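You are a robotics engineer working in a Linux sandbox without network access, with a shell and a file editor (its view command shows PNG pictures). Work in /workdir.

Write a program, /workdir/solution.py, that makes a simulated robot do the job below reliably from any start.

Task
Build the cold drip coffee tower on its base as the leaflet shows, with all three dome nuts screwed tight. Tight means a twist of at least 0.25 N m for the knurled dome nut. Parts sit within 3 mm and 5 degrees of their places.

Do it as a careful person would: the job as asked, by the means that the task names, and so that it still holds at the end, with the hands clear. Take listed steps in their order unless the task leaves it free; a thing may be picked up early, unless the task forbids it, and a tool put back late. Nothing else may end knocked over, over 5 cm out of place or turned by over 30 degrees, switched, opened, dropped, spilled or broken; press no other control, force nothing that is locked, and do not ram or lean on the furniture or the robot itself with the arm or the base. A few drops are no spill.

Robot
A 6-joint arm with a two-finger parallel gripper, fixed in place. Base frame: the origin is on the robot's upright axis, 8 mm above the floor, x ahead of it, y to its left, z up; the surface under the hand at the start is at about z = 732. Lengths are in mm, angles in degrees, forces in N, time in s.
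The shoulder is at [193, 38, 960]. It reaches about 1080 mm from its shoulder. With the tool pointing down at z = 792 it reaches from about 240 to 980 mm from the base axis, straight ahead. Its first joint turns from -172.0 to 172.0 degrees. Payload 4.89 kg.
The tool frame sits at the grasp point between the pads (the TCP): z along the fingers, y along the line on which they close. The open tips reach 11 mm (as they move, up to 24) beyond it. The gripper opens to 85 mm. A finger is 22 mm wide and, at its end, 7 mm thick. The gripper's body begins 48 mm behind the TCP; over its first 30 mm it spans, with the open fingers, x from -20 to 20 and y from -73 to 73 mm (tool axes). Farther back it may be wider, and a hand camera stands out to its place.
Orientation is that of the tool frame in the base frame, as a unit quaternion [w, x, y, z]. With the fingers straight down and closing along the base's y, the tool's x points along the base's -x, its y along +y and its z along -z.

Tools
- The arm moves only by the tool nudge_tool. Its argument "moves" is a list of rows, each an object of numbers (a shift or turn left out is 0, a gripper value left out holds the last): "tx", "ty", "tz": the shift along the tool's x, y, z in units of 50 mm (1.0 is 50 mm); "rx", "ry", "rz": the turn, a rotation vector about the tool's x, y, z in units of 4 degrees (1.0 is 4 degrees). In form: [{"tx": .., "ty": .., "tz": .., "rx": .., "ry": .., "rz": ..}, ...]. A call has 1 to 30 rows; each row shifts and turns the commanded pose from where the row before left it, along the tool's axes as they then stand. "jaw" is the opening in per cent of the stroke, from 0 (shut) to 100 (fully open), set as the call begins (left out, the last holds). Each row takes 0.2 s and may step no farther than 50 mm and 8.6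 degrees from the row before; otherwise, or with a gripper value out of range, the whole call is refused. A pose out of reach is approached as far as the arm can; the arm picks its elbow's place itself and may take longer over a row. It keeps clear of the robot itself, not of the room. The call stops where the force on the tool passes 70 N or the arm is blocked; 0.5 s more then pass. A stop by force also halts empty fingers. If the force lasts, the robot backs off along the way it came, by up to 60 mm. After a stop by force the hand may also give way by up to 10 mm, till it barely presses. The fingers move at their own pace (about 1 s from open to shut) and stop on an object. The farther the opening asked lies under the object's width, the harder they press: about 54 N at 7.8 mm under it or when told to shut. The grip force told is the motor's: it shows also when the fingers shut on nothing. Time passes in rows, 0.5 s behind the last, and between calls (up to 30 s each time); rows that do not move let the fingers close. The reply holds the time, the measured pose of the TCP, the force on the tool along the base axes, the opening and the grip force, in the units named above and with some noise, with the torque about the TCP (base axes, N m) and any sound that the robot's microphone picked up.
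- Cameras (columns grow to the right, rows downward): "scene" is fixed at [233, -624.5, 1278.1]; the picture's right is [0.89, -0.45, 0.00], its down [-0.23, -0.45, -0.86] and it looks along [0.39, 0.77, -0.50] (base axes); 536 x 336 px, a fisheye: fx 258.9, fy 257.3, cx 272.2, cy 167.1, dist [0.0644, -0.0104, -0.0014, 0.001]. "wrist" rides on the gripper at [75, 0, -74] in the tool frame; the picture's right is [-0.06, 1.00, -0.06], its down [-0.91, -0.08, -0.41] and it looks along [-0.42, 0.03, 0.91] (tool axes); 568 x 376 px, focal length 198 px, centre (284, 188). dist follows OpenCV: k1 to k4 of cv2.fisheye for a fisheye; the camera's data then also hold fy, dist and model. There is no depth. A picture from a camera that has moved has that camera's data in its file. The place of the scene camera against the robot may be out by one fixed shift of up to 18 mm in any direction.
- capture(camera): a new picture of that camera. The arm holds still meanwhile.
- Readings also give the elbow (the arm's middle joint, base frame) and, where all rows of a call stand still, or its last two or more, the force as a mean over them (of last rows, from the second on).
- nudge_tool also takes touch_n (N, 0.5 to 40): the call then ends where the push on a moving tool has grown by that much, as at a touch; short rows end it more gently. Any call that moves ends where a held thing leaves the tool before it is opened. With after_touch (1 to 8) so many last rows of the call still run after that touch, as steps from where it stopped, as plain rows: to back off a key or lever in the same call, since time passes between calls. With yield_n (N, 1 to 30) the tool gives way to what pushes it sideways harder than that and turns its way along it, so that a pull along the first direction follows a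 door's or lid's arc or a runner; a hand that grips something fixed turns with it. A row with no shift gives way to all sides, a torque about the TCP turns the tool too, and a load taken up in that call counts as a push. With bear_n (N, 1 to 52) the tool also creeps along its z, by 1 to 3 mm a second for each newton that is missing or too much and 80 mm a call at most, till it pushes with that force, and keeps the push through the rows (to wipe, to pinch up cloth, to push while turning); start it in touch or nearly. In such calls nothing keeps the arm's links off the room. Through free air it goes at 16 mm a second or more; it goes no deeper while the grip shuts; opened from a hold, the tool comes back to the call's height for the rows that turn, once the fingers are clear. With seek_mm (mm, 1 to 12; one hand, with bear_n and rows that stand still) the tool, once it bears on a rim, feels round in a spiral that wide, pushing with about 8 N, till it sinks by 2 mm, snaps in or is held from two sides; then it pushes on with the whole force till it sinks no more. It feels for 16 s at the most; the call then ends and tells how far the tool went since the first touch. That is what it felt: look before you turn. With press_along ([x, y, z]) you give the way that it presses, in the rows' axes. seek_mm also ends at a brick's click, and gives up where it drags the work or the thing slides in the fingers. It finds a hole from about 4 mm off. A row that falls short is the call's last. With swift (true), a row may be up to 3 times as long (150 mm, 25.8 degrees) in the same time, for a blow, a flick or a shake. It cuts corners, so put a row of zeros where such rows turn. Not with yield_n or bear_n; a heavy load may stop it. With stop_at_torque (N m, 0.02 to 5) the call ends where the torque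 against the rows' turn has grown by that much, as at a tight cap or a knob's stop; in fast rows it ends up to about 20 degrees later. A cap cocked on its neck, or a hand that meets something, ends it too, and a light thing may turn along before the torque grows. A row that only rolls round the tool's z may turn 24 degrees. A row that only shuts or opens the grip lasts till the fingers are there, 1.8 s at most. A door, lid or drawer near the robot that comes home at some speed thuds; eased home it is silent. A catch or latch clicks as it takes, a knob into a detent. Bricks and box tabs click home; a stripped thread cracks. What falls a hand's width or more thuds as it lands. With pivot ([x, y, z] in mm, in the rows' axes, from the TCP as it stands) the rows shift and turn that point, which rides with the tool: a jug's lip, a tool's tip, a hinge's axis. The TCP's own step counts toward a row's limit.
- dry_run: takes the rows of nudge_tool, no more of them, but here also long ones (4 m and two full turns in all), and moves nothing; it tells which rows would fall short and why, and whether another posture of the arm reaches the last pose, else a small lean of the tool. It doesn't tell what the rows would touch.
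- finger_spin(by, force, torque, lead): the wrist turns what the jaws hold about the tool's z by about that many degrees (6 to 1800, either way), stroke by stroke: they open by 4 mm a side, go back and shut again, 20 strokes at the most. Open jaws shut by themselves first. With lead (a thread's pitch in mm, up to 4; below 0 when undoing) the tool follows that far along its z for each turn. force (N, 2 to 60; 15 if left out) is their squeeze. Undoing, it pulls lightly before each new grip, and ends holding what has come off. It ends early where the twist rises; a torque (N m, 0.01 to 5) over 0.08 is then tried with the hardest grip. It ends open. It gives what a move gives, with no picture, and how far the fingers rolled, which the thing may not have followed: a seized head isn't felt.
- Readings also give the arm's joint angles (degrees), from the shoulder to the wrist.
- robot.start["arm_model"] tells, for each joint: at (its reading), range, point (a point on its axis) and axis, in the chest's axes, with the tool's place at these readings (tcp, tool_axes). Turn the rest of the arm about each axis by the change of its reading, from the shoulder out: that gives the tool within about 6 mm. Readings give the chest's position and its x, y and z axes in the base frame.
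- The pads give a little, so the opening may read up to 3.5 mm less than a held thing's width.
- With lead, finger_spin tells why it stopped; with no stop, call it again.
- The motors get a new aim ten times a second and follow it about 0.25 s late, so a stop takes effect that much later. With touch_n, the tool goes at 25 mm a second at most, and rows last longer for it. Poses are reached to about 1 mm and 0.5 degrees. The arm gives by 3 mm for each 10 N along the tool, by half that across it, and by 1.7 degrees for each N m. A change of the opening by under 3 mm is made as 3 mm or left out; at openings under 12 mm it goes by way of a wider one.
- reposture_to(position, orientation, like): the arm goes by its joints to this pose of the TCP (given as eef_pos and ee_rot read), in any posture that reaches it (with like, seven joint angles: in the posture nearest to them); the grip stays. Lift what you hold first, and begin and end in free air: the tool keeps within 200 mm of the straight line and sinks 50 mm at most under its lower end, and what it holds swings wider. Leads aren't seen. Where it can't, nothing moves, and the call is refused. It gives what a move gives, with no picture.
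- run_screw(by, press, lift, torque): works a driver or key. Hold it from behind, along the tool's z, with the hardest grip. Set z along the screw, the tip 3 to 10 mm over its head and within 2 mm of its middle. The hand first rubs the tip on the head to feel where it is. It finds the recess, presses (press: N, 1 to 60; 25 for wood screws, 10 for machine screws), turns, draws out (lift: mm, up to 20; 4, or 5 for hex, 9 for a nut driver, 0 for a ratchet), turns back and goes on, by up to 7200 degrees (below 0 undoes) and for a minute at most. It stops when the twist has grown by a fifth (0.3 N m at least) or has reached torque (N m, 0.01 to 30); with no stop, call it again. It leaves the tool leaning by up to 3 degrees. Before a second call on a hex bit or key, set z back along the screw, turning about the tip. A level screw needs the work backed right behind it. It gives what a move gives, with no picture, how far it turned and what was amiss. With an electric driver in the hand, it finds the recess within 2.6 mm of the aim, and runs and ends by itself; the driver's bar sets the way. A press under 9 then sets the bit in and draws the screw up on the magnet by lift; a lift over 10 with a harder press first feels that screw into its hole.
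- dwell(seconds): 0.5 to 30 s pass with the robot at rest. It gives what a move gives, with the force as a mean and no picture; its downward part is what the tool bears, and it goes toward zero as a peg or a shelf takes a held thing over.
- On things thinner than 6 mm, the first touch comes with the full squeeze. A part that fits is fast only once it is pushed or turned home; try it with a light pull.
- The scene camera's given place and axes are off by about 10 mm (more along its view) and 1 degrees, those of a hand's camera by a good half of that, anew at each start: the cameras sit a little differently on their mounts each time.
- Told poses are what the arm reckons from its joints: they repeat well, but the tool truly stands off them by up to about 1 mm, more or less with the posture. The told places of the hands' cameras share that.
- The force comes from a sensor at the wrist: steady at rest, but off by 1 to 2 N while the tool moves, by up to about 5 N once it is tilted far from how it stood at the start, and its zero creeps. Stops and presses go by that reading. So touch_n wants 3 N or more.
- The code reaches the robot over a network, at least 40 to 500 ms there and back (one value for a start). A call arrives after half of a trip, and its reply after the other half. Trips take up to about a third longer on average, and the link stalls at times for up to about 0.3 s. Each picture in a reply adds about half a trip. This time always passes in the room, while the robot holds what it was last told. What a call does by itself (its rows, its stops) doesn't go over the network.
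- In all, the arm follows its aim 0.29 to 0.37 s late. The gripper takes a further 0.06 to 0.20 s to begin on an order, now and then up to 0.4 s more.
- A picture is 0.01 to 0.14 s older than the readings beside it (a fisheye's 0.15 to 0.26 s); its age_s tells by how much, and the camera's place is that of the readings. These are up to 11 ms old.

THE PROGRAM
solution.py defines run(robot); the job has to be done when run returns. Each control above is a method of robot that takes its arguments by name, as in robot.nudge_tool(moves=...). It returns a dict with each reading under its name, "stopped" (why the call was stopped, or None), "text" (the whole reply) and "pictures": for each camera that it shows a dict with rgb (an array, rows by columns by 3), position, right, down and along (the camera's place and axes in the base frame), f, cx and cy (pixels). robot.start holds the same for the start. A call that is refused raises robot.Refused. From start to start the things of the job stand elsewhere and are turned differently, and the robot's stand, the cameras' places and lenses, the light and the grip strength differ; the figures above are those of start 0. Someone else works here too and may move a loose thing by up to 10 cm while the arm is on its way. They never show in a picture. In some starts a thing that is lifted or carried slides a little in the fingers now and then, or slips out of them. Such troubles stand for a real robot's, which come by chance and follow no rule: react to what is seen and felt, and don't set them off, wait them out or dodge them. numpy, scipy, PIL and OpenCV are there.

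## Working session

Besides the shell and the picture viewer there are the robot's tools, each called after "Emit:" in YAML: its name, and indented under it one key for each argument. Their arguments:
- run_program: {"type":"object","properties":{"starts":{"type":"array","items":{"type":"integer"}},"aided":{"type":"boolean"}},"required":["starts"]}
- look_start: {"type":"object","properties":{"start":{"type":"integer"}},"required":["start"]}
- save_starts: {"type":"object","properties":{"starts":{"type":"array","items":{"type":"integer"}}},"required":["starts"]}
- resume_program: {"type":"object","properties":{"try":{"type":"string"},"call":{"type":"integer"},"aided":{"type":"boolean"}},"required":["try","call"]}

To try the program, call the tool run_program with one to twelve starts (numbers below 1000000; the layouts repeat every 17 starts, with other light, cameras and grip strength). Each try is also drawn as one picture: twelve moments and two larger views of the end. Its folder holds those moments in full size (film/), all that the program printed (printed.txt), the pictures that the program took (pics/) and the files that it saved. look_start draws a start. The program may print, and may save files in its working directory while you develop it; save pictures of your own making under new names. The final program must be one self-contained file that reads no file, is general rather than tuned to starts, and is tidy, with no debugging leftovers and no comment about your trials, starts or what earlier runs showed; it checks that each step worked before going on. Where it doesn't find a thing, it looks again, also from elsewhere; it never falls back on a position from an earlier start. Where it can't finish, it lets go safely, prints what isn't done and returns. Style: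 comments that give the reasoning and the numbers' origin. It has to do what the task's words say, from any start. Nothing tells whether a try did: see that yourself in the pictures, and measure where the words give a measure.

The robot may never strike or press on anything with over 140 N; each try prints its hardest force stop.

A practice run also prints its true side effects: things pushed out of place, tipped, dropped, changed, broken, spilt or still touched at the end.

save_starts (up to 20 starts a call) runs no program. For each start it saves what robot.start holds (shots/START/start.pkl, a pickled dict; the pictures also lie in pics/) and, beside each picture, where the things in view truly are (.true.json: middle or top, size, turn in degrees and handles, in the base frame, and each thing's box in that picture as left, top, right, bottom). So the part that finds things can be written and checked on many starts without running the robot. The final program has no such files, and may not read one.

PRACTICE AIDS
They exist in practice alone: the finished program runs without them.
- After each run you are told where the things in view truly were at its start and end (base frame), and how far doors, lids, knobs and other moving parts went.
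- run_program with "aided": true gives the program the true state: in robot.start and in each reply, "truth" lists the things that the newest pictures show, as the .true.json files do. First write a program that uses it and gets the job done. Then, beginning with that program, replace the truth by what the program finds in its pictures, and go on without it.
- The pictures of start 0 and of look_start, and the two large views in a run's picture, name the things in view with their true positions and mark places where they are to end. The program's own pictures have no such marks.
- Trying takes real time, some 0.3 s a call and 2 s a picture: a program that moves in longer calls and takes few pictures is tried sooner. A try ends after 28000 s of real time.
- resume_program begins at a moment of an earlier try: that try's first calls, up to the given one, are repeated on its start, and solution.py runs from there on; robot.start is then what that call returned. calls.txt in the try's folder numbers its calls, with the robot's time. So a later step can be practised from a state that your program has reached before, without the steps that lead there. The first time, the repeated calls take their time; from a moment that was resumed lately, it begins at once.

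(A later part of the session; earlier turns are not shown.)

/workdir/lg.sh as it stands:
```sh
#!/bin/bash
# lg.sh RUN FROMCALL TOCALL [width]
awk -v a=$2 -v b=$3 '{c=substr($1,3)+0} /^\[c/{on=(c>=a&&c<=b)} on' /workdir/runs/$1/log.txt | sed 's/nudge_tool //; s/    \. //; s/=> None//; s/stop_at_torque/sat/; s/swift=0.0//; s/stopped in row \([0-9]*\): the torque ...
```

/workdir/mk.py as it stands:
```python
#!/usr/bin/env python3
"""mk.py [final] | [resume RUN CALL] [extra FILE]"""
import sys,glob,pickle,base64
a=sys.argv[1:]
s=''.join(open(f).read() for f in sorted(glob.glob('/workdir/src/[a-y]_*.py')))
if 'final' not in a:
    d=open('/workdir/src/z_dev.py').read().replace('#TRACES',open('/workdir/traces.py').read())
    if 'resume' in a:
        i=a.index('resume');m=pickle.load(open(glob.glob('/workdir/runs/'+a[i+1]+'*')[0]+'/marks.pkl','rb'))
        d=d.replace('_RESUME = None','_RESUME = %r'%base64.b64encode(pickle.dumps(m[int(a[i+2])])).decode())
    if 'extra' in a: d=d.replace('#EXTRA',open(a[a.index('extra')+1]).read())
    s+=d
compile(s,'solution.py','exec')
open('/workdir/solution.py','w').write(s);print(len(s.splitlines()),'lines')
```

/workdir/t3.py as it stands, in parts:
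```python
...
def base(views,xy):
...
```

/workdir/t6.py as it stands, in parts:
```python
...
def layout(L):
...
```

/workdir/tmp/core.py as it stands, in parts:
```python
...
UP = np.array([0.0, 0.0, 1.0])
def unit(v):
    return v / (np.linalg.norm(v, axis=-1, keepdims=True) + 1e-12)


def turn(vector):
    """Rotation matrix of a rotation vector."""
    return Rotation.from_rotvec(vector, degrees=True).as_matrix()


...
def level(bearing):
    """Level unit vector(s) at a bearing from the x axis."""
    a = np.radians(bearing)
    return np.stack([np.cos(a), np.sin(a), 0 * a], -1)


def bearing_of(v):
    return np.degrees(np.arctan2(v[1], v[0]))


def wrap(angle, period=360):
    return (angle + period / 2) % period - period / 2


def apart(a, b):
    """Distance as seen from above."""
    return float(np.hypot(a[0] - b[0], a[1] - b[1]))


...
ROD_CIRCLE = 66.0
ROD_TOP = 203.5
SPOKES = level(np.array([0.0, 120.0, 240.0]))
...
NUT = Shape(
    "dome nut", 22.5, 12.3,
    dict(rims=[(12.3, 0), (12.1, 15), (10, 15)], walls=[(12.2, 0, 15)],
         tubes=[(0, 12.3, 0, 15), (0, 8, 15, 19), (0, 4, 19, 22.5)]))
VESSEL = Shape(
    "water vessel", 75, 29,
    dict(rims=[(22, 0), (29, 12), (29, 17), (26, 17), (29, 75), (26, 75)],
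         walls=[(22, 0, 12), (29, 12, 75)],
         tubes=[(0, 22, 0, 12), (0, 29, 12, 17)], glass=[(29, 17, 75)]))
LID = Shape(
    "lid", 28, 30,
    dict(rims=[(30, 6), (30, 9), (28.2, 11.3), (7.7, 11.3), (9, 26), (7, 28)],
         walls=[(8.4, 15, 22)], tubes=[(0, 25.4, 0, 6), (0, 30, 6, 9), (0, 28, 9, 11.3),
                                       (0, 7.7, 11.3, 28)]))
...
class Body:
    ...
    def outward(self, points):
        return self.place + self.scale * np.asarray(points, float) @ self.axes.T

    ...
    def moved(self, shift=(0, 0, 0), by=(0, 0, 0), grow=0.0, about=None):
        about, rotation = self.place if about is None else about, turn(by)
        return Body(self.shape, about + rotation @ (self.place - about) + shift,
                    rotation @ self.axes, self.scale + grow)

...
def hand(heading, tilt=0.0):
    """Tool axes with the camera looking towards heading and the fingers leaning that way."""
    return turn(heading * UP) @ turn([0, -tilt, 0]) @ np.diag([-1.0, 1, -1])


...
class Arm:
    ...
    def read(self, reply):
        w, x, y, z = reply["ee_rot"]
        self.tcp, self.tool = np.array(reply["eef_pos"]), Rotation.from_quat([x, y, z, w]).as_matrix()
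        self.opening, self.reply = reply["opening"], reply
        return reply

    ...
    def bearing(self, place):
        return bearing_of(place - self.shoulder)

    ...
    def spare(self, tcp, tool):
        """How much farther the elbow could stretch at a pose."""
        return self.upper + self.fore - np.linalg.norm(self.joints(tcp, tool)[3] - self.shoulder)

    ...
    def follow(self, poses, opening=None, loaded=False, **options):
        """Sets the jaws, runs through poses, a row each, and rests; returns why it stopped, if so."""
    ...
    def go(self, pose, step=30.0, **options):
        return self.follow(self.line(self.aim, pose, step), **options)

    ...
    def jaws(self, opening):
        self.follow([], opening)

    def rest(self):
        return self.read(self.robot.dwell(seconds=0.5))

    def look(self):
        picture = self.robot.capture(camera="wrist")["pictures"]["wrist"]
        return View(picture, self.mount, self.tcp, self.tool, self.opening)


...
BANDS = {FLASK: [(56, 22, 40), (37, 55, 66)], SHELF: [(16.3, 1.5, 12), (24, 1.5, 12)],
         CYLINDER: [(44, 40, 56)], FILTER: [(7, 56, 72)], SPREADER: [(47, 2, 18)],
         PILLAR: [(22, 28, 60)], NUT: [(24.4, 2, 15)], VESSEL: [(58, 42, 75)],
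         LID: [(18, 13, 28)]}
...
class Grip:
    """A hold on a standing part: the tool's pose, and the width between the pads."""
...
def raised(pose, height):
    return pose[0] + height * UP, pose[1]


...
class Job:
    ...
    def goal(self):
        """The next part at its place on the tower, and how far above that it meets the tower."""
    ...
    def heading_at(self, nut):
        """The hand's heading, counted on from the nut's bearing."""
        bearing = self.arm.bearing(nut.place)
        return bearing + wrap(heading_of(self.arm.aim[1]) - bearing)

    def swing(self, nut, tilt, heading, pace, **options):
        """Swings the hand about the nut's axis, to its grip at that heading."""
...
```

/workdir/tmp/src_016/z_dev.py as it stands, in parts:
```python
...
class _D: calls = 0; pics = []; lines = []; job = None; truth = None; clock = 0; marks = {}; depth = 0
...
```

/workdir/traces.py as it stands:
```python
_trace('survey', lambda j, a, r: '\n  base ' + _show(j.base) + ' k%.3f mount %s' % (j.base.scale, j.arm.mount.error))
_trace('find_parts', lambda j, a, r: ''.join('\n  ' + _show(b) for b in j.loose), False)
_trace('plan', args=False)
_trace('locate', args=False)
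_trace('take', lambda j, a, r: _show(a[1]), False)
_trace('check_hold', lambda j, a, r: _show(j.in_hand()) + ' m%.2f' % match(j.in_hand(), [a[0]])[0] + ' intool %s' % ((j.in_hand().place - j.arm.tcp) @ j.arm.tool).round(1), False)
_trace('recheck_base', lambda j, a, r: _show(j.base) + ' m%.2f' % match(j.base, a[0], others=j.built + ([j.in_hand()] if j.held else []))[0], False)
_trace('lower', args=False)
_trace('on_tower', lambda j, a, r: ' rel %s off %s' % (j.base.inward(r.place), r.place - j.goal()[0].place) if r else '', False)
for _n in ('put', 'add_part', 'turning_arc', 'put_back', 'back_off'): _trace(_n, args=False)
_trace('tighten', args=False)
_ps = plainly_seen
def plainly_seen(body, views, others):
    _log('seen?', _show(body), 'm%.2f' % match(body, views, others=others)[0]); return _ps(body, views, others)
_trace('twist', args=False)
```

View /workdir/runs/017_start21/film.png

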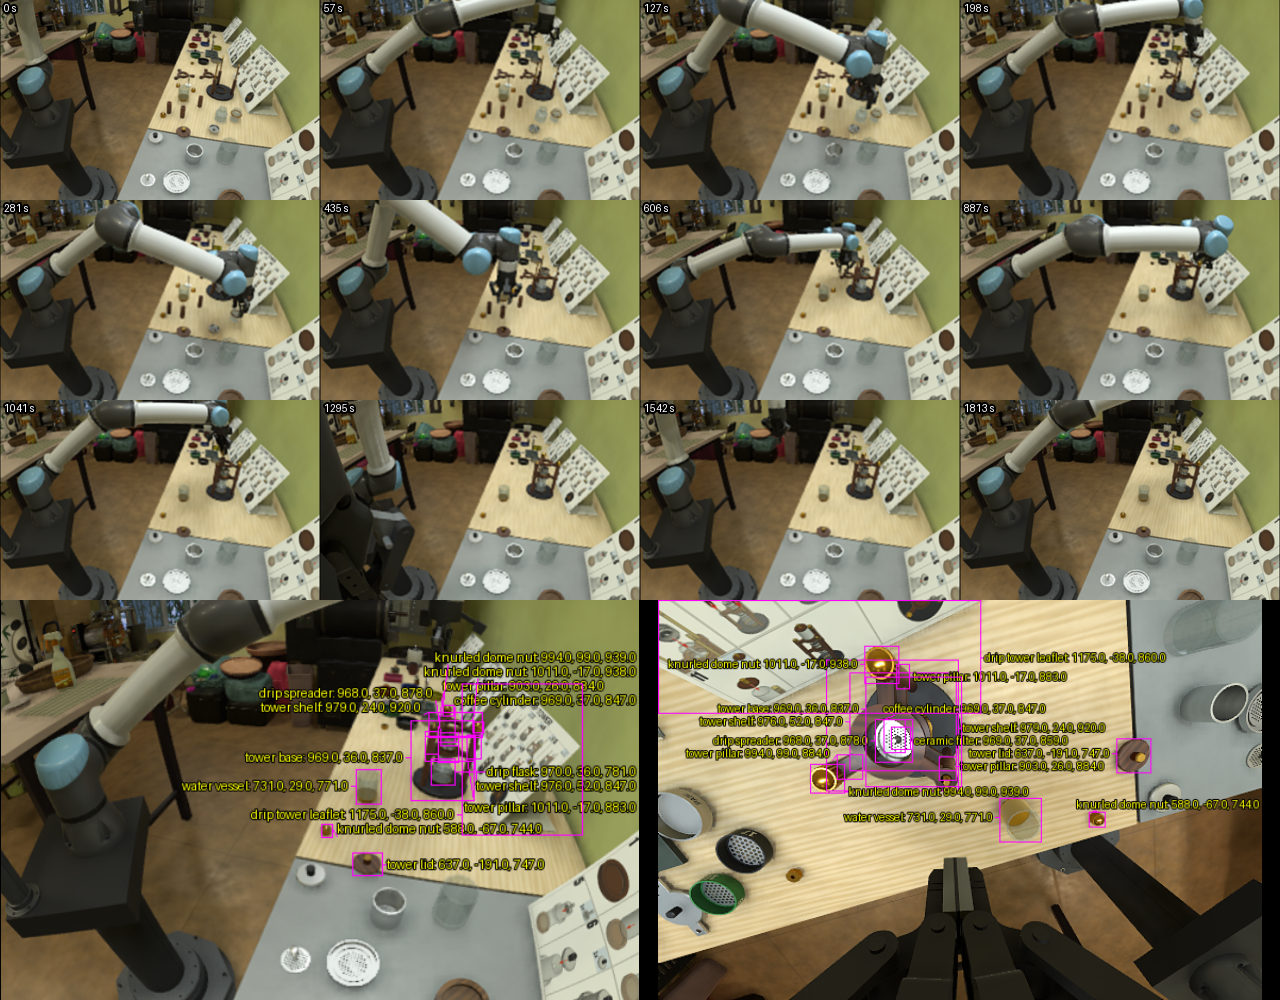

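```bash
cd /workdir && cat > x2.py <<'EOF'
def _tr(j,tag=''):
    j.arm.look(); t=j.arm.robot.capture(camera='scene').get('truth')+_D.pics[-2]['truth']
    g=j.goal()[0]; out={}
    for o in t:
        if o['name']=='tower base' or o['name']=='knurled dome nut' and o['centre'][2]>900 or o['name']=='tower shelf' and o['centre'][2]>900: out[o['name'][-4:]+str(round(o['centre'][1]/50))]=(o['centre'],o['yaw'],o.get('tilt'))
    print(tag,out)
def _run(robot):
    j=Job(robot);a=j.arm
    nut=j.goal()[0]; nut=nut.moved(np.r_[a.tcp[:2]-nut.place[:2],0])
    nut=nut.moved((a.tcp[2]-Grip(nut,BANDS[NUT][0],0,0).tcp[2])*UP)
    _tr(j)
    for under,press,n in ((2,0,14),(2,4,8),(4,0,6)):
        a.jaws(24.4-under); print('grip',a.opening,a.reply['gripper_force'])
        L=[]
        for i in range(n):
            j.swing(nut.moved(-press*UP),0,j.heading_at(nut)-3,4,loaded=True); r=a.reply; r2=a.rest()
            L.append('%.2f/%.2f(%.0f,%.1f)'%(r['wrist_torque'][2],r2['wrist_torque'][2],r2['force'][2],np.hypot(*r2['wrist_torque'][:2])))
        print(' '.join(L),a.tcp)
        j.swing(nut,0,j.heading_at(nut),4,loaded=True)
        a.jaws(34);_tr(j)
EOF
./mk.py resume 017_start30 333 extra x2.py
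```

```text
1559 lines
```

Emit:
resume_program:
  try: "017_start30"
  call: 333
  aided: true

```text
start 30: the program ran to its end; ended at 746 s after 73 calls; force stops 0; side effects: the hand isn't clear of tower nut0; picture: runs/018_start30/film.png
truly, at the start (base frame, mm): drip flask middle [588.0, -459.0, 775.0], turned -102.0 degrees; tower shelf middle [868.0, -161.0, 748.0], turned 13.0 degrees; tower shelf middle [793.0, -2.0, 748.0], turned -146.0 degrees; coffee cylinder middle [613.0, -155.0, 770.0], turned -36.0 degrees; ceramic filter middle [459.0, -433.0, 779.0], turned 180.0 degrees; drip spreader middle [367.0, -252.0, 751.0], turned -107.0 degrees; tower pillar middle [601.0, -335.0, 772.0], turned 3.0 degrees; tower pillar middle [395.0, -382.0, 772.0], turned -125.0 degrees; tower pillar middle [670.0, -110.0, 772.0], turned 11.0 degrees; water vessel middle [504.0, -505.0, 779.0], turned 11.0 degrees; tower lid middle [527.0, -356.0, 756.0], turned 136.0 degrees; knurled dome nut middle [631.0, -87.0, 753.0], turned 71.0 degrees; knurled dome nut middle [486.0, -314.0, 753.0], turned -104.0 degrees; knurled dome nut middle [554.0, -233.0, 753.0], turned -10.0 degrees; tower base middle [714.0, -281.0, 844.0], turned -122.0 degrees; thumb nut middle [914.0, 129.0, 750.0], turned -111.0 degrees
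truly, at the end (base frame, mm): drip flask middle [777.0, -251.0, 789.0], turned -179.0 degrees; tower shelf middle [793.0, -246.0, 926.0], turned -67.0 degrees; tower shelf middle [776.0, -268.0, 854.0], turned 173.0 degrees; coffee cylinder middle [778.0, -252.0, 854.0], turned -112.0 degrees; ceramic filter middle [778.0, -252.0, 866.0], turned 145.0 degrees; drip spreader middle [778.0, -252.0, 885.0], turned -145.0 degrees; tower pillar middle [725.0, -212.0, 890.0], turned -78.0 degrees; tower pillar middle [839.0, -226.0, 890.0], turned -159.0 degrees; tower pillar middle [770.0, -317.0, 890.0], turned -61.0 degrees; tower lid middle [527.0, -356.0, 756.0], turned 136.0 degrees; knurled dome nut middle [770.0, -317.0, 943.0], turned 125.0 degrees; knurled dome nut middle [486.0, -314.0, 753.0], turned -104.0 degrees; knurled dome nut middle [554.0, -233.0, 753.0], turned -10.0 degrees; tower base middle [778.0, -251.0, 844.0], turned 173.0 degrees; drip tower leaflet middle [808.0, -541.0, 882.0], turned -147.0 degrees; black grading screen middle [936.0, -2.0, 757.0], turned -135.0 degrees
 {'helf-5': ([715.0, -266.0, 926.0], -2.0, 0), ' nut-6': ([770.0, -317.0, 943.0], -157.0, 0), 'base-6': ([714.0, -282.0, 844.0], -122.0, 0)}
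grip 23.9 23.5
0.16/0.11(1,0.1) 0.18/0.15(-0,0.3) 0.24/0.17(0,0.2) 0.28/0.22(0,0.3) 0.23/0.23(0,0.2) 0.23/0.18(1,0.2) 0.20/0.18(1,0.1) 0.17/0.14(-0,0.2) 0.17/0.14(0,0.3) 0.17/0.12(0,0.1) 0.21/0.16(0,0.3) 0.18/0.16(0,0.3) 0.18/0.17(1,0.2) 0.27/0.19(1,0.3) [ 769.6 -317.3  958.3]
 {'helf-5': ([744.0, -247.0, 926.0], -28.0, 0), ' nut-6': ([770.0, -317.0, 943.0], 165.0, 0), 'base-5': ([735.0, -261.0, 844.0], -148.0, 0)}
grip 23.9 23.4
0.25/0.39(8,0.0) 0.21/0.20(8,0.1) 0.23/0.19(7,0.1) 0.27/0.23(9,0.3) 0.26/0.22(8,0.1) 0.26/0.23(8,0.2) 0.24/0.22(8,0.1) 0.24/0.23(8,0.1) [ 769.6 -316.8  958.2]
 {'helf-5': ([770.0, -242.0, 926.0], -50.0, 0), ' nut-6': ([769.0, -317.0, 943.0], 143.0, 0), 'base-5': ([757.0, -252.0, 844.0], -170.0, 0)}
grip 23.9 33.1
0.22/0.17(-3,0.5) 0.08/0.13(-2,0.2) 0.23/0.19(-3,0.2) 0.18/0.13(-2,0.3) 0.14/0.14(-1,0.1) 0.15/0.11(-2,0.1) [ 770.  -317.   958.5]
 {'helf-5': ([793.0, -246.0, 926.0], -67.0, 0), ' nut-6': ([770.0, -317.0, 943.0], 125.0, 0), 'base-5': ([778.0, -251.0, 844.0], 173.0, 0)}
built 9 calls 73 pics 8 clock 746 real 267 cpu 0
```

```bash
cd /workdir && cat > t7.py <<'EOF'
from t6 import *
for L in range(17):
    j=layout(L);a=j.arm;k=j.base.scale
    rest=[b for b in j.loose if b.shape in (NUT,VESSEL,LID)]
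    def short(base): return [round(-a.spare(p,hand(0))) for p in base.outward(ROD_CIRCLE*SPOKES+(ROD_TOP+50)*UP)]
    opts=[]
    for side in range(-70,71,10):
        d=-level(a.bearing(j.base.place)+side)
        for dist in range(0,260,5):
            b=j.base.moved(d*dist)
            room=min(apart(b.place,r.place)-80*k-r.shape.radius*k for r in rest)
            if room<8: break
            if max(short(b))<-15: opts.append((side,dist,round(room)));break
    print(L,round(apart(j.base.place,a.shoulder)),short(j.base),opts if max(short(j.base))>=-15 else '', [(r.shape.name[-3:],round(apart(j.base.place,r.place)),round(wrap(bearing_of(r.place-j.base.place)-a.bearing(j.base.place)-180))) for r in rest] if not opts else '')
EOF
python3 t7.py | cut -c1-220
python3 - <<'EOF'
s=open('/workdir/x2.py').read()
s=s[:s.index('    for under,press')]+'''    for under,F,n in ((6,25,7),(24.4,45,7)):
        a.jaws(24.4-under); print('grip',a.opening,a.reply['gripper_force'])
        L=[];press=0
        for i in range(-2,n):
            press=min(press+(F-a.reply['force'][2])/3.3,22)
            g=Grip(nut.moved(-press*UP),BANDS[NUT][0],j.heading_at(nut)-3*(i>=0),0)
            a.follow([g.pose],loaded=True);a.aim=g.pose; r=a.reply; r2=a.rest()
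            L.append('%.2f/%.2f(%.0f,%.1f,z%.1f)'%(r['wrist_torque'][2],r2['wrist_torque'][2],r2['force'][2],np.hypot(*r2['wrist_torque'][:2]),a.tcp[2]))
        print(' '.join(L),a.tcp,press)
        a.follow([raised(g.pose,press)],loaded=True)
        a.jaws(34);_tr(j)
    a.jaws(19);p=a.pose;d=unit((nut.place-j.base.place)*[1,1,0])
    for s in (3,6,9): a.go((p[0]+s*d,p[1]),1,loaded=True);print('pull',s,a.reply['force'],a.reply['wrist_torque'])
    for s in (2,4,8): a.go((p[0]+9*d+s*UP,p[1]),1,loaded=True);print('lift',s,a.reply['force'],a.reply['wrist_torque'],a.tcp[2])
    a.go((p[0]+9*d,p[1]),1);a.jaws(34);print(a.reply['force'],a.reply['wrist_torque'],d);_tr(j)
'''
open('/workdir/x2.py','w').write(s)
EOF
./mk.py resume 017_start30 333 extra x2.py
```

```text
0 872 [39, 2, -68] [(-70, 200, 17), (-40, 75, 10), (-30, 65, 19), (-20, 60, 26), (-10, 60, 31), (0, 60, 25), (10, 60, 20), (20, 65, 13), (30, 70, 9)] 
1 778 [-70, -63, -158]  
2 844 [22, -20, -88] [(-40, 55, 10), (-30, 45, 23), (-20, 45, 28), (-10, 40, 35), (0, 40, 35), (10, 45, 32), (20, 45, 35), (30, 50, 36), (40, 55, 41), (50, 70, 46), (60, 95, 31)] 
3 809 [-44, -130, -31]  
4 903 [64, 47, -41] [(20, 95, 15), (30, 105, 31), (40, 120, 54), (50, 155, 74), (60, 250, 95)] 
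5 772 [-50, -75, -155]  
6 849 [-10, 20, -86] [(-10, 40, 14), (0, 40, 20), (10, 40, 27), (20, 40, 33), (30, 45, 28), (40, 50, 26), (50, 60, 22), (60, 75, 21), (70, 115, 27)] 
7 757 [-65, -133, -161]  
8 773 [-32, -122, -130]  
9 745 [-91, -76, -182]  
10 785 [-37, -138, -101]  
11 918 [12, 5, 103] [(40, 175, 35), (50, 225, 15)] 
12 866 [31, -15, -71] [(-40, 65, 14), (-30, 55, 27), (-20, 55, 36), (-10, 50, 45), (0, 50, 54), (10, 50, 62), (20, 55, 61), (30, 60, 50), (40, 70, 36), (50, 85, 17)] 
13 712 [-96, -177, -193]  
14 803 [-17, -88, -119]  
15 898 [90, -19, 5] [(0, 115, 20)] 
16 923 [2, 19, 103] [(-40, 175, 41), (-30, 150, 49), (-20, 135, 30), (-10, 130, 15)] 
1565 lines
```

Emit:
resume_program:
  try: "017_start30"
  call: 333
  aided: true

```text
start 30: the program ran to its end; ended at 736 s after 59 calls; force stops 0; side effects: the hand isn't clear of tower pillar2; picture: runs/019_start30/film.png
truly, at the start (base frame, mm): drip flask middle [588.0, -459.0, 775.0], turned -102.0 degrees; tower shelf middle [868.0, -161.0, 748.0], turned 13.0 degrees; tower shelf middle [793.0, -2.0, 748.0], turned -146.0 degrees; coffee cylinder middle [613.0, -155.0, 770.0], turned -36.0 degrees; ceramic filter middle [459.0, -433.0, 779.0], turned 180.0 degrees; drip spreader middle [367.0, -252.0, 751.0], turned -107.0 degrees; tower pillar middle [601.0, -335.0, 772.0], turned 3.0 degrees; tower pillar middle [395.0, -382.0, 772.0], turned -125.0 degrees; tower pillar middle [670.0, -110.0, 772.0], turned 11.0 degrees; water vessel middle [504.0, -505.0, 779.0], turned 11.0 degrees; tower lid middle [527.0, -356.0, 756.0], turned 136.0 degrees; knurled dome nut middle [631.0, -87.0, 753.0], turned 71.0 degrees; knurled dome nut middle [486.0, -314.0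, 753.0], turned -104.0 degrees; knurled dome nut middle [554.0, -233.0, 753.0], turned -10.0 degrees; tower base middle [714.0, -281.0, 844.0], turned -122.0 degrees; thumb nut middle [914.0, 129.0, 750.0], turned -111.0 degrees
truly, at the end (base frame, mm): drip flask middle [739.0, -270.0, 789.0], turned -136.0 degrees; tower shelf middle [747.0, -256.0, 926.0], turned -25.0 degrees; tower shelf middle [749.0, -283.0, 854.0], turned -144.0 degrees; coffee cylinder middle [740.0, -270.0, 854.0], turned -70.0 degrees; ceramic filter middle [740.0, -270.0, 866.0], turned -172.0 degrees; drip spreader middle [740.0, -271.0, 885.0], turned -102.0 degrees; tower pillar middle [674.0, -277.0, 890.0], turned -35.0 degrees; tower pillar middle [768.0, -210.0, 890.0], turned -116.0 degrees; tower pillar middle [778.0, -324.0, 890.0], turned -18.0 degrees; tower lid middle [527.0, -356.0, 756.0], turned 136.0 degrees; knurled dome nut middle [778.0, -324.0, 943.0], turned 165.0 degrees; knurled dome nut middle [486.0, -314.0, 753.0], turned -104.0 degrees; knurled dome nut middle [554.0, -233.0, 753.0], turned -10.0 degrees; tower base middle [739.0, -270.0, 844.0], turned -145.0 degrees; drip tower leaflet middle [808.0, -541.0, 882.0], turned -147.0 degrees; black grading screen middle [936.0, -2.0, 757.0], turned -135.0 degrees
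 {'helf-5': ([715.0, -266.0, 926.0], -2.0, 0), ' nut-6': ([770.0, -317.0, 943.0], -157.0, 0), 'base-6': ([714.0, -282.0, 844.0], -122.0, 0)}
grip 23.9 57.3
0.01/0.06(13,0.5,z958.5) 0.00/-0.03(22,0.1,z958.5) 0.17/0.09(22,0.0,z958.4) 0.24/0.11(25,0.1,z958.3) 0.28/0.12(24,0.0,z958.3) 0.22/0.19(24,0.1,z958.2) 0.27/0.24(24,0.2,z958.1) 0.34/0.30(24,0.2,z958.1) 0.36/0.24(26,0.1,z958.0) [ 770.1 -317.7  958. ] 14.272727272727273
 {'helf-5': ([719.0, -262.0, 926.0], -6.0, 0), ' nut-6': ([770.0, -317.0, 943.0], -174.0, 0), 'base-6': ([717.0, -278.0, 844.0], -126.0, 0)}
grip 23.5 88.6
0.02/0.03(27,0.3,z959.0) 0.02/0.00(33,0.3,z959.0) 0.23/0.28(40,0.4,z958.9) 0.27/0.26(44,0.6,z958.9) 0.45/0.27(42,0.5,z958.8) 0.32/0.20(41,0.6,z958.9) 0.39/0.28(41,0.6,z958.8) 0.38/0.25(40,0.7,z958.7) 0.44/0.37(42,0.5,z958.7) [ 770.2 -318.2  958.7] 22
 {'helf-5': ([738.0, -249.0, 926.0], -24.0, 0), ' nut-6': ([769.0, -317.0, 943.0], 165.0, 0), 'base-5': ([731.0, -263.0, 844.0], -144.0, 0)}
pull 3 [-0.7, 0.6, 0.2] [-0.35, -0.42, 0.05]
pull 6 [-2.7, 2.8, 1.1] [-0.16, -0.36, 0.14]
pull 9 [1.3, 0.2, 0.5] [-0.44, -0.41, -0.06]
lift 2 [-0.7, 1.2, -4.1] [-0.33, 0.17, 0.09] 958.6
lift 4 [-1.6, 1.4, -10.7] [-0.29, -0.07, 0.04] 958.6
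lift 8 [-1.1, 1.9, -15.6] [-0.4, -0.44, 0.04] 961.2
[-0.7, 0.6, 0.0] [-0.1, -0.1, 0.03] [ 0.85 -0.53  0.  ]
 {'helf-5': ([747.0, -256.0, 926.0], -25.0, 0), ' nut-6': ([778.0, -324.0, 943.0], 165.0, 0), 'base-5': ([739.0, -270.0, 844.0], -145.0, 0)}
built 9 calls 59 pics 8 clock 736 real 222 cpu 0
```

```bash
cd /workdir && python3 - <<'EOF'
s=open('/workdir/x2.py').read()
s=s.replace("    print(tag,out)","    v={k[:4]:x for k,x in out.items()};print(tag,'rel',wrap(v[' nut'][1]-v['base'][1]),'base',v['base'],'nut',v[' nut'])")
s=s[:s.index('    for under,F')]+'''    h0=j.heading_at(nut)
    r=a.read(robot.finger_spin(by=40,force=20,torque=0.35,lead=1.25));a.aim=a.pose;print(r['text'].split('chest axes')[1][50:],r['clock'],a.tcp);_tr(j,'spin')
    for under,press,pace,deg in ((3,0,8,24),(3,0,24,24),(3,0,24,24),(3,5,24,24),(3,5,24,24),(6,10,24,24),(6,10,24,24),(24.4,0,24,24)):
        j.swing(nut,0,h0,22,opening=34)
        a.jaws(24.4-under)
        if press: a.go(raised(a.aim,-press),loaded=True)
        j.swing(nut.moved(-press*UP),0,j.heading_at(nut)-deg+.01,pace,loaded=True);r=a.reply
        if press: a.go(raised(a.aim,press),loaded=True)
        a.jaws(34);_tr(j,'%s g%.0f F%s T%s'%((under,press,pace),r['gripper_force'],r['force'],r['wrist_torque']))
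'''
open('/workdir/x2.py','w').write(s)
EOF
./mk.py resume 017_start30 333 extra x2.py
```

```text
1559 lines
```

Emit:
resume_program:
  try: "017_start30"
  call: 333
  aided: true

```text
start 30: the program ran to its end; ended at 739 s after 61 calls; force stops 0; side effects: the hand isn't clear of tower pillar2; picture: runs/020_start30/film.png
truly, at the start (base frame, mm): drip flask middle [588.0, -459.0, 775.0], turned -102.0 degrees; tower shelf middle [868.0, -161.0, 748.0], turned 13.0 degrees; tower shelf middle [793.0, -2.0, 748.0], turned -146.0 degrees; coffee cylinder middle [613.0, -155.0, 770.0], turned -36.0 degrees; ceramic filter middle [459.0, -433.0, 779.0], turned 180.0 degrees; drip spreader middle [367.0, -252.0, 751.0], turned -107.0 degrees; tower pillar middle [601.0, -335.0, 772.0], turned 3.0 degrees; tower pillar middle [395.0, -382.0, 772.0], turned -125.0 degrees; tower pillar middle [670.0, -110.0, 772.0], turned 11.0 degrees; water vessel middle [504.0, -505.0, 779.0], turned 11.0 degrees; tower lid middle [527.0, -356.0, 756.0], turned 136.0 degrees; knurled dome nut middle [631.0, -87.0, 753.0], turned 71.0 degrees; knurled dome nut middle [486.0, -314.0, 753.0], turned -104.0 degrees; knurled dome nut middle [554.0, -233.0, 753.0], turned -10.0 degrees; tower base middle [714.0, -281.0, 844.0], turned -122.0 degrees; thumb nut middle [914.0, 129.0, 750.0], turned -111.0 degrees
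truly, at the end (base frame, mm): drip flask middle [832.0, -339.0, 789.0], turned 78.0 degrees; tower shelf middle [833.0, -354.0, 926.0], turned -170.0 degrees; tower shelf middle [816.0, -333.0, 854.0], turned 70.0 degrees; coffee cylinder middle [831.0, -338.0, 854.0], turned 145.0 degrees; ceramic filter middle [831.0, -338.0, 866.0], turned 42.0 degrees; drip spreader middle [831.0, -339.0, 885.0], turned 112.0 degrees; tower pillar middle [882.0, -295.0, 890.0], turned 179.0 degrees; tower pillar middle [842.0, -404.0, 890.0], turned 98.0 degrees; tower pillar middle [769.0, -316.0, 890.0], turned -164.0 degrees; water vessel middle [504.0, -505.0, 779.0], turned 11.0 degrees; tower lid middle [527.0, -356.0, 756.0], turned 136.0 degrees; knurled dome nut middle [769.0, -315.0, 943.0], turned 15.0 degrees; knurled dome nut middle [486.0, -314.0, 753.0], turned -104.0 degrees; knurled dome nut middle [554.0, -233.0, 753.0], turned -10.0 degrees; tower base middle [831.0, -338.0, 844.0], turned 70.0 degrees; drip tower leaflet middle [813.0, -557.0, 882.0], turned -151.0 degrees
 rel -35.0 base ([714.0, -282.0, 844.0], -122.0, 0) nut ([770.0, -317.0, 943.0], -157.0, 0)
0]]
fingers rolled: 40.0
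strokes: 1 674.5 [ 769.2 -316.9  959.5]
spin rel -48.0 base ([735.0, -260.0, 844.0], -148.0, 0) nut ([769.0, -317.0, 943.0], 164.0, 0)
(3, 0, 8) g22 F[-1.8, 1.6, 0.5] T[-0.11, -0.2, 0.0] rel -48.0 base ([752.0, -253.0, 844.0], -164.0, 0) nut ([770.0, -317.0, 943.0], 148.0, 0)
(3, 0, 24) g34 F[0.1, 1.5, 1.9] T[-0.25, -0.34, 0.04] rel -49.0 base ([777.0, -251.0, 844.0], 174.0, 0) nut ([770.0, -316.0, 943.0], 125.0, 0)
(3, 0, 24) g22 F[-1.5, 1.4, 0.4] T[-0.16, -0.23, 0.06] rel -49.0 base ([789.0, -253.0, 844.0], 163.0, 0) nut ([770.0, -316.0, 943.0], 114.0, 0)
(3, 5, 24) g33 F[0.6, 1.2, 8.9] T[-0.15, -0.05, 0.13] rel -50.0 base ([810.0, -263.0, 844.0], 143.0, 0) nut ([770.0, -316.0, 943.0], 93.0, 0)
(3, 5, 24) g24 F[-1.2, 0.8, 10.4] T[0.02, 0.04, 0.17] rel -50.0 base ([821.0, -274.0, 844.0], 129.0, 0) nut ([769.0, -315.0, 943.0], 79.0, 0)
(6, 10, 24) g66 F[-0.2, 1.2, 18.5] T[-0.28, -0.07, 0.13] rel -51.0 base ([833.0, -297.0, 844.0], 106.0, 0) nut ([770.0, -316.0, 943.0], 55.0, 0)
(6, 10, 24) g48 F[1.3, 1.0, 17.2] T[0.07, 0.26, 0.17] rel -54.0 base ([836.0, -312.0, 844.0], 93.0, 0) nut ([770.0, -315.0, 943.0], 39.0, 0)
(24.4, 0, 24) g89 F[2.3, -1.1, 0.0] T[0.01, 0.51, 0.01] rel -55.0 base ([831.0, -338.0, 844.0], 70.0, 0) nut ([769.0, -315.0, 943.0], 15.0, 0)
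built 9 calls 61 pics 20 clock 739 real 192 cpu 1
```

```bash
cd /workdir && ./lg.sh 019_start30 30 44 120 | grep dwell | cut -c55-; python3 - <<'EOF'
s=open('/workdir/x2.py').read()
s=s[:s.index('    h0=j.heading_at')]+'''    for under,press,tilt in ((6,8,1.5),(6,8,3),(6,8,4.5),(6,14,4.5)):
        b=[o for o in robot.capture(camera='scene')['truth']+_D.pics[-3]['truth'] if o['name']=='tower base'][0]
        rad=unit((b['centre']-nut.place)*[1,1,0]);ax=np.cross(UP,rad);h=bearing_of(rad)-90+12
        j.swing(nut,0,h,22,opening=34);z=np.array(a.reply['wrist_torque'])
        a.jaws(24.4-under);L=[]
        for i in range(8):
            R=turn(tilt*ax);p=Grip(nut,BANDS[NUT][0],h-4*i,0).pose;c=nut.place+8*UP
            pose=(c+R@(p[0]-c)-press*UP,R@p[1]);a.follow([pose],loaded=True);r=a.reply;r2=a.rest()
            L.append('%.2f/%.2f(%.0f,%.1f,%.1f)'%(r['wrist_torque'][2],r2['wrist_torque'][2],r2['force'][2],(r2['wrist_torque']-z)@ax,(r2['wrist_torque']-z)@rad))
        print(' '.join(L),a.tcp,a.opening)
        a.follow([p],loaded=True)
        a.jaws(34);_tr(j,'%s g%.0f'%((under,press,tilt),r['gripper_force']))
'''
open('/workdir/x2.py','w').write(s)
EOF
./mk.py resume 017_start30 333 extra x2.py
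```

```text
] F [-4.9 1.7 33.4] T [-0.33 0.01 0.0] o 23.5 88.9 
] F [-0.2 1.2 40.0] T [-0.38 0.1 0.28] o 23.5 88.2 
] F [-2.3 1.2 43.9] T [0.27 0.54 0.26] o 23.5 88.6 
] F [-0.3 0.5 41.7] T [0.13 0.51 0.27] o 23.5 88.4 
] F [-1.2 1.1 41.0] T [0.06 0.56 0.2] o 23.5 88.5 
] F [-1.6 -0.7 40.8] T [0.24 0.54 0.28] o 23.5 88.5 
] F [0.3 -1.7 40.0] T [0.3 0.6 0.25] o 23.9 88.8 
] F [-2.4 0.2 41.6] T [-0.06 0.45 0.37] o 23.9 88.6 
1562 lines
```

Emit:
resume_program:
  try: "017_start30"
  call: 333
  aided: true

```text
start 30: the program ran to its end; ended at 767 s after 94 calls; force stops 0; side effects: the hand isn't clear of tower pillar2; picture: runs/021_start30/film.png
truly, at the start (base frame, mm): drip flask middle [588.0, -459.0, 775.0], turned -102.0 degrees; tower shelf middle [868.0, -161.0, 748.0], turned 13.0 degrees; tower shelf middle [793.0, -2.0, 748.0], turned -146.0 degrees; coffee cylinder middle [613.0, -155.0, 770.0], turned -36.0 degrees; ceramic filter middle [459.0, -433.0, 779.0], turned 180.0 degrees; drip spreader middle [367.0, -252.0, 751.0], turned -107.0 degrees; tower pillar middle [601.0, -335.0, 772.0], turned 3.0 degrees; tower pillar middle [395.0, -382.0, 772.0], turned -125.0 degrees; tower pillar middle [670.0, -110.0, 772.0], turned 11.0 degrees; water vessel middle [504.0, -505.0, 779.0], turned 11.0 degrees; tower lid middle [527.0, -356.0, 756.0], turned 136.0 degrees; knurled dome nut middle [631.0, -87.0, 753.0], turned 71.0 degrees; knurled dome nut middle [486.0, -314.0, 753.0], turned -104.0 degrees; knurled dome nut middle [554.0, -233.0, 753.0], turned -10.0 degrees; tower base middle [714.0, -281.0, 844.0], turned -122.0 degrees; thumb nut middle [914.0, 129.0, 750.0], turned -111.0 degrees
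truly, at the end (base frame, mm): drip flask middle [767.0, -252.0, 789.0], turned -174.0 degrees; tower shelf middle [783.0, -243.0, 926.0], turned -62.0 degrees; tower shelf middle [767.0, -267.0, 854.0], turned 178.0 degrees; coffee cylinder middle [768.0, -251.0, 854.0], turned -108.0 degrees; ceramic filter middle [768.0, -251.0, 866.0], turned 150.0 degrees; drip spreader middle [768.0, -251.0, 885.0], turned -140.0 degrees; tower pillar middle [712.0, -215.0, 890.0], turned -73.0 degrees; tower pillar middle [827.0, -220.0, 890.0], turned -154.0 degrees; tower pillar middle [765.0, -316.0, 890.0], turned -56.0 degrees; tower lid middle [527.0, -356.0, 756.0], turned 136.0 degrees; knurled dome nut middle [764.0, -317.0, 943.0], turned 123.0 degrees; knurled dome nut middle [486.0, -314.0, 753.0], turned -104.0 degrees; knurled dome nut middle [554.0, -233.0, 753.0], turned -10.0 degrees; tower base middle [767.0, -251.0, 844.0], turned 177.0 degrees; drip tower leaflet middle [808.0, -541.0, 882.0], turned -147.0 degrees; black grading screen middle [936.0, -2.0, 757.0], turned -135.0 degrees
 rel -35.0 base ([714.0, -282.0, 844.0], -122.0, 0) nut ([770.0, -317.0, 943.0], -157.0, 0)
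0.08/0.06(12,-0.4,0.1) 0.20/0.12(12,-0.5,0.3) 0.35/0.24(14,-0.6,0.2) 0.33/0.26(14,-0.5,0.2) 0.30/0.24(12,-0.4,0.1) 0.30/0.29(13,-0.0,0.0) 0.23/0.22(14,-0.4,0.1) 0.36/0.23(11,-0.4,-0.0) [ 768.7 -317.5  957.7] 24.4
(6, 8, 1.5) g52 rel -49.0 base ([724.0, -269.0, 844.0], -136.0, 0) nut ([769.0, -317.0, 943.0], 175.0, 0)
-0.19/-0.15(17,-0.8,0.2) 0.22/0.16(14,-0.5,0.3) 0.38/0.27(13,-0.2,0.3) 0.35/0.24(14,-0.5,0.2) 0.36/0.26(15,-0.6,0.3) 0.31/0.23(16,-0.8,0.3) 0.22/0.11(13,-0.1,0.0) 0.33/0.26(14,-0.8,0.1) [ 768.8 -317.   958.2] 23.9
(6, 8, 3) g50 rel -50.0 base ([741.0, -258.0, 844.0], -156.0, 0) nut ([769.0, -318.0, 943.0], 154.0, 0)
-0.22/-0.14(14,-1.0,0.3) 0.27/0.13(12,-0.2,0.3) 0.26/0.12(12,-0.2,0.1) 0.35/0.24(12,-0.4,0.3) 0.32/0.27(14,-0.8,0.4) 0.46/0.32(13,-0.8,0.3) 0.26/0.24(14,-0.8,0.2) 0.33/0.26(14,-0.4,0.2) [ 768.  -315.8  957.6] 24.4
(6, 8, 4.5) g52 rel -51.0 base ([756.0, -252.0, 844.0], -172.0, 0) nut ([766.0, -317.0, 943.0], 137.0, 0)
-0.12/-0.13(26,-0.6,0.1) 0.42/0.31(26,-0.7,0.5) 0.29/0.15(26,-0.3,0.3) 0.29/0.18(24,-0.4,0.2) 0.47/0.38(23,-0.5,0.2) 0.40/0.15(24,-0.6,0.2) 0.43/0.38(25,-0.6,0.4) 0.46/0.45(25,-0.6,0.3) [ 769.3 -316.   956.8] 24.4
(6, 14, 4.5) g51 rel -54.0 base ([767.0, -251.0, 844.0], 177.0, 0) nut ([764.0, -317.0, 943.0], 123.0, 0)
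built 9 calls 94 pics 14 clock 767 real 342 cpu 1
```

```bash
cd /workdir && ./lg.sh 017_start21 298 307 190; grep -A7 "find_parts" runs/017_start21/log.txt | tail -8 | cut -c1-120;  grep -A6 "find_parts" runs/017_start19/log.txt | sed -n 9,15p | cut -c1-120; grep -h "check_hold" runs/017_*/log.txt | awk '{print}' | grep -v "err\[ *-\?[01]\.[0-9]* *-\?[01]\.[0-9]* *-\?[01]\.[0-9]* *\]" | cut -c1-200
```

```text
[c298 p101 t612] moves=4 -> [991.3 200.4 778.3] F [0.6 -1.1 0.2] T [0.15 0.07 0.04] o 32.5 0.0 
[c299 p101 t614] moves=5 touch_n=5.0 -> [991.2 200.3 760.3] F [0.4 -1.3 1.2] T [0.19 0.08 0.06] o 32.5 0.2 
[c300 p102 t614] seen? shelf@[1002.61 226.91 732.88] lean0.0 yaw74.87 err[ 0.5 0.1 -0.1] tilt0 m0.68
[c300 p102 t614] locate => shelf@[1002.61 226.91 732.88] lean0.0 yaw74.87 err[ 0.5 0.1 -0.1] tilt0 
[c301 p102 t617] moves=2 jaw=0.0 -> [991.1 200.3 760.3] F [0.5 -1.5 1.6] T [0.18 0.14 0.06] o 16.5 65.9 
[c303 p103 t620] moves=8 -> [990.9 200.1 790.1] F [-0.2 -0.9 -0.3] T [0.1 -0.02 0.03] o 16.5 65.1 
[c304 p104 t620] check_hold shelf@[1002.42 226.44 762.61] lean0.0 yaw74.64 err[ 0.3 -0.4 0.6] tilt0 m0.62 intool [ 2.5 28.4 27.7]
[c304 p104 t620] take grip(h-16 t14 w16.6)
[c304 p104 t620] MARK put 304 built 8
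[c305 p104 t622] moves=19 -> [990.9 200.4 894.9] F [-0.5 -1.8 -0.2] T [0.23 -0.09 0.07] o 0.0 48.0 stopped in row 5: the held thing left the tool; the commanded pose is now the measured one 
[c305 p104 t622] !! put Setback: stopped on the way: stopped in row 5: the held thing left the tool; the commanded pose is now the measured one
[c305 p104 t622] !! add_part Setback: stopped on the way: stopped in row 5: the held thing left the tool; the commanded pose is now the measured one
[c306 p104 t624] moves=8 -> [981.4 198.9 954.9] F [0.4 -1.0 -0.1] T [0.12 0.04 0.02] o 0.0 52.7 
[c306 p104 t624] back_off 
[c307 p104 t631] moves=30 -> [491.3 -252.6 1040.5] F [0.9 -0.7 -0.5] T [0.12 0.14 0.01] o 0.0 52.9 
[c324 p113 t660] find_parts  => None 
  shelf@[1007.97  217.15  733.89] lean0.0 yaw74.00 err[-0.6  0.9  0.9] tilt0
  lid@[ 636.97 -189.85  733.89] lean0.0 err[-0.   1.1  0.9] tilt0
  dome nut@[751.97 155.15 733.89] lean0.0 err[-65.   73.1   0.9] tilt0
  dome nut@[816.97  83.15 733.89] lean0.0 err[-0.   1.1  0.9] tilt0
  dome nut@[586.97 -65.85 733.89] lean0.0 err[-1.   1.1  0.9] tilt0
  water vessel@[729.97  30.15 733.89] lean0.0 err[-1.   1.1  0.9] tilt0
[c324 p113 t660] survey () => None 
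[c380 p121 t817] find_parts  => None 
  lid@[ 524.79 -209.13  742.06] lean0.0 err[-1.2 -0.1  0.1] tilt0
  dome nut@[822.79  18.87 742.06] lean0.0 err[-118.2  190.9 -194.9] tilt0
  dome nut@[ 774.79 -305.13  742.06] lean0.0 err[-1.2 -1.1  0.1] tilt0
  dome nut@[940.79 333.87 742.06] lean0.0 err[  -0.2  505.9 -194.9] tilt0
  water vessel@[ 622.79 -154.13  742.06] lean0.0 err[-1.2 -0.1  0.1] tilt0
[c380 p121 t817] survey () => None 
[c300 p108 t550] check_hold  => None shelf@[1085.99  -80.33  762.2 ] lean1.0 yaw13.73 err[ 0.7 -0.2  2.2] tilt2 m0.61 intool [  8.7 -28.6  26.9]
```

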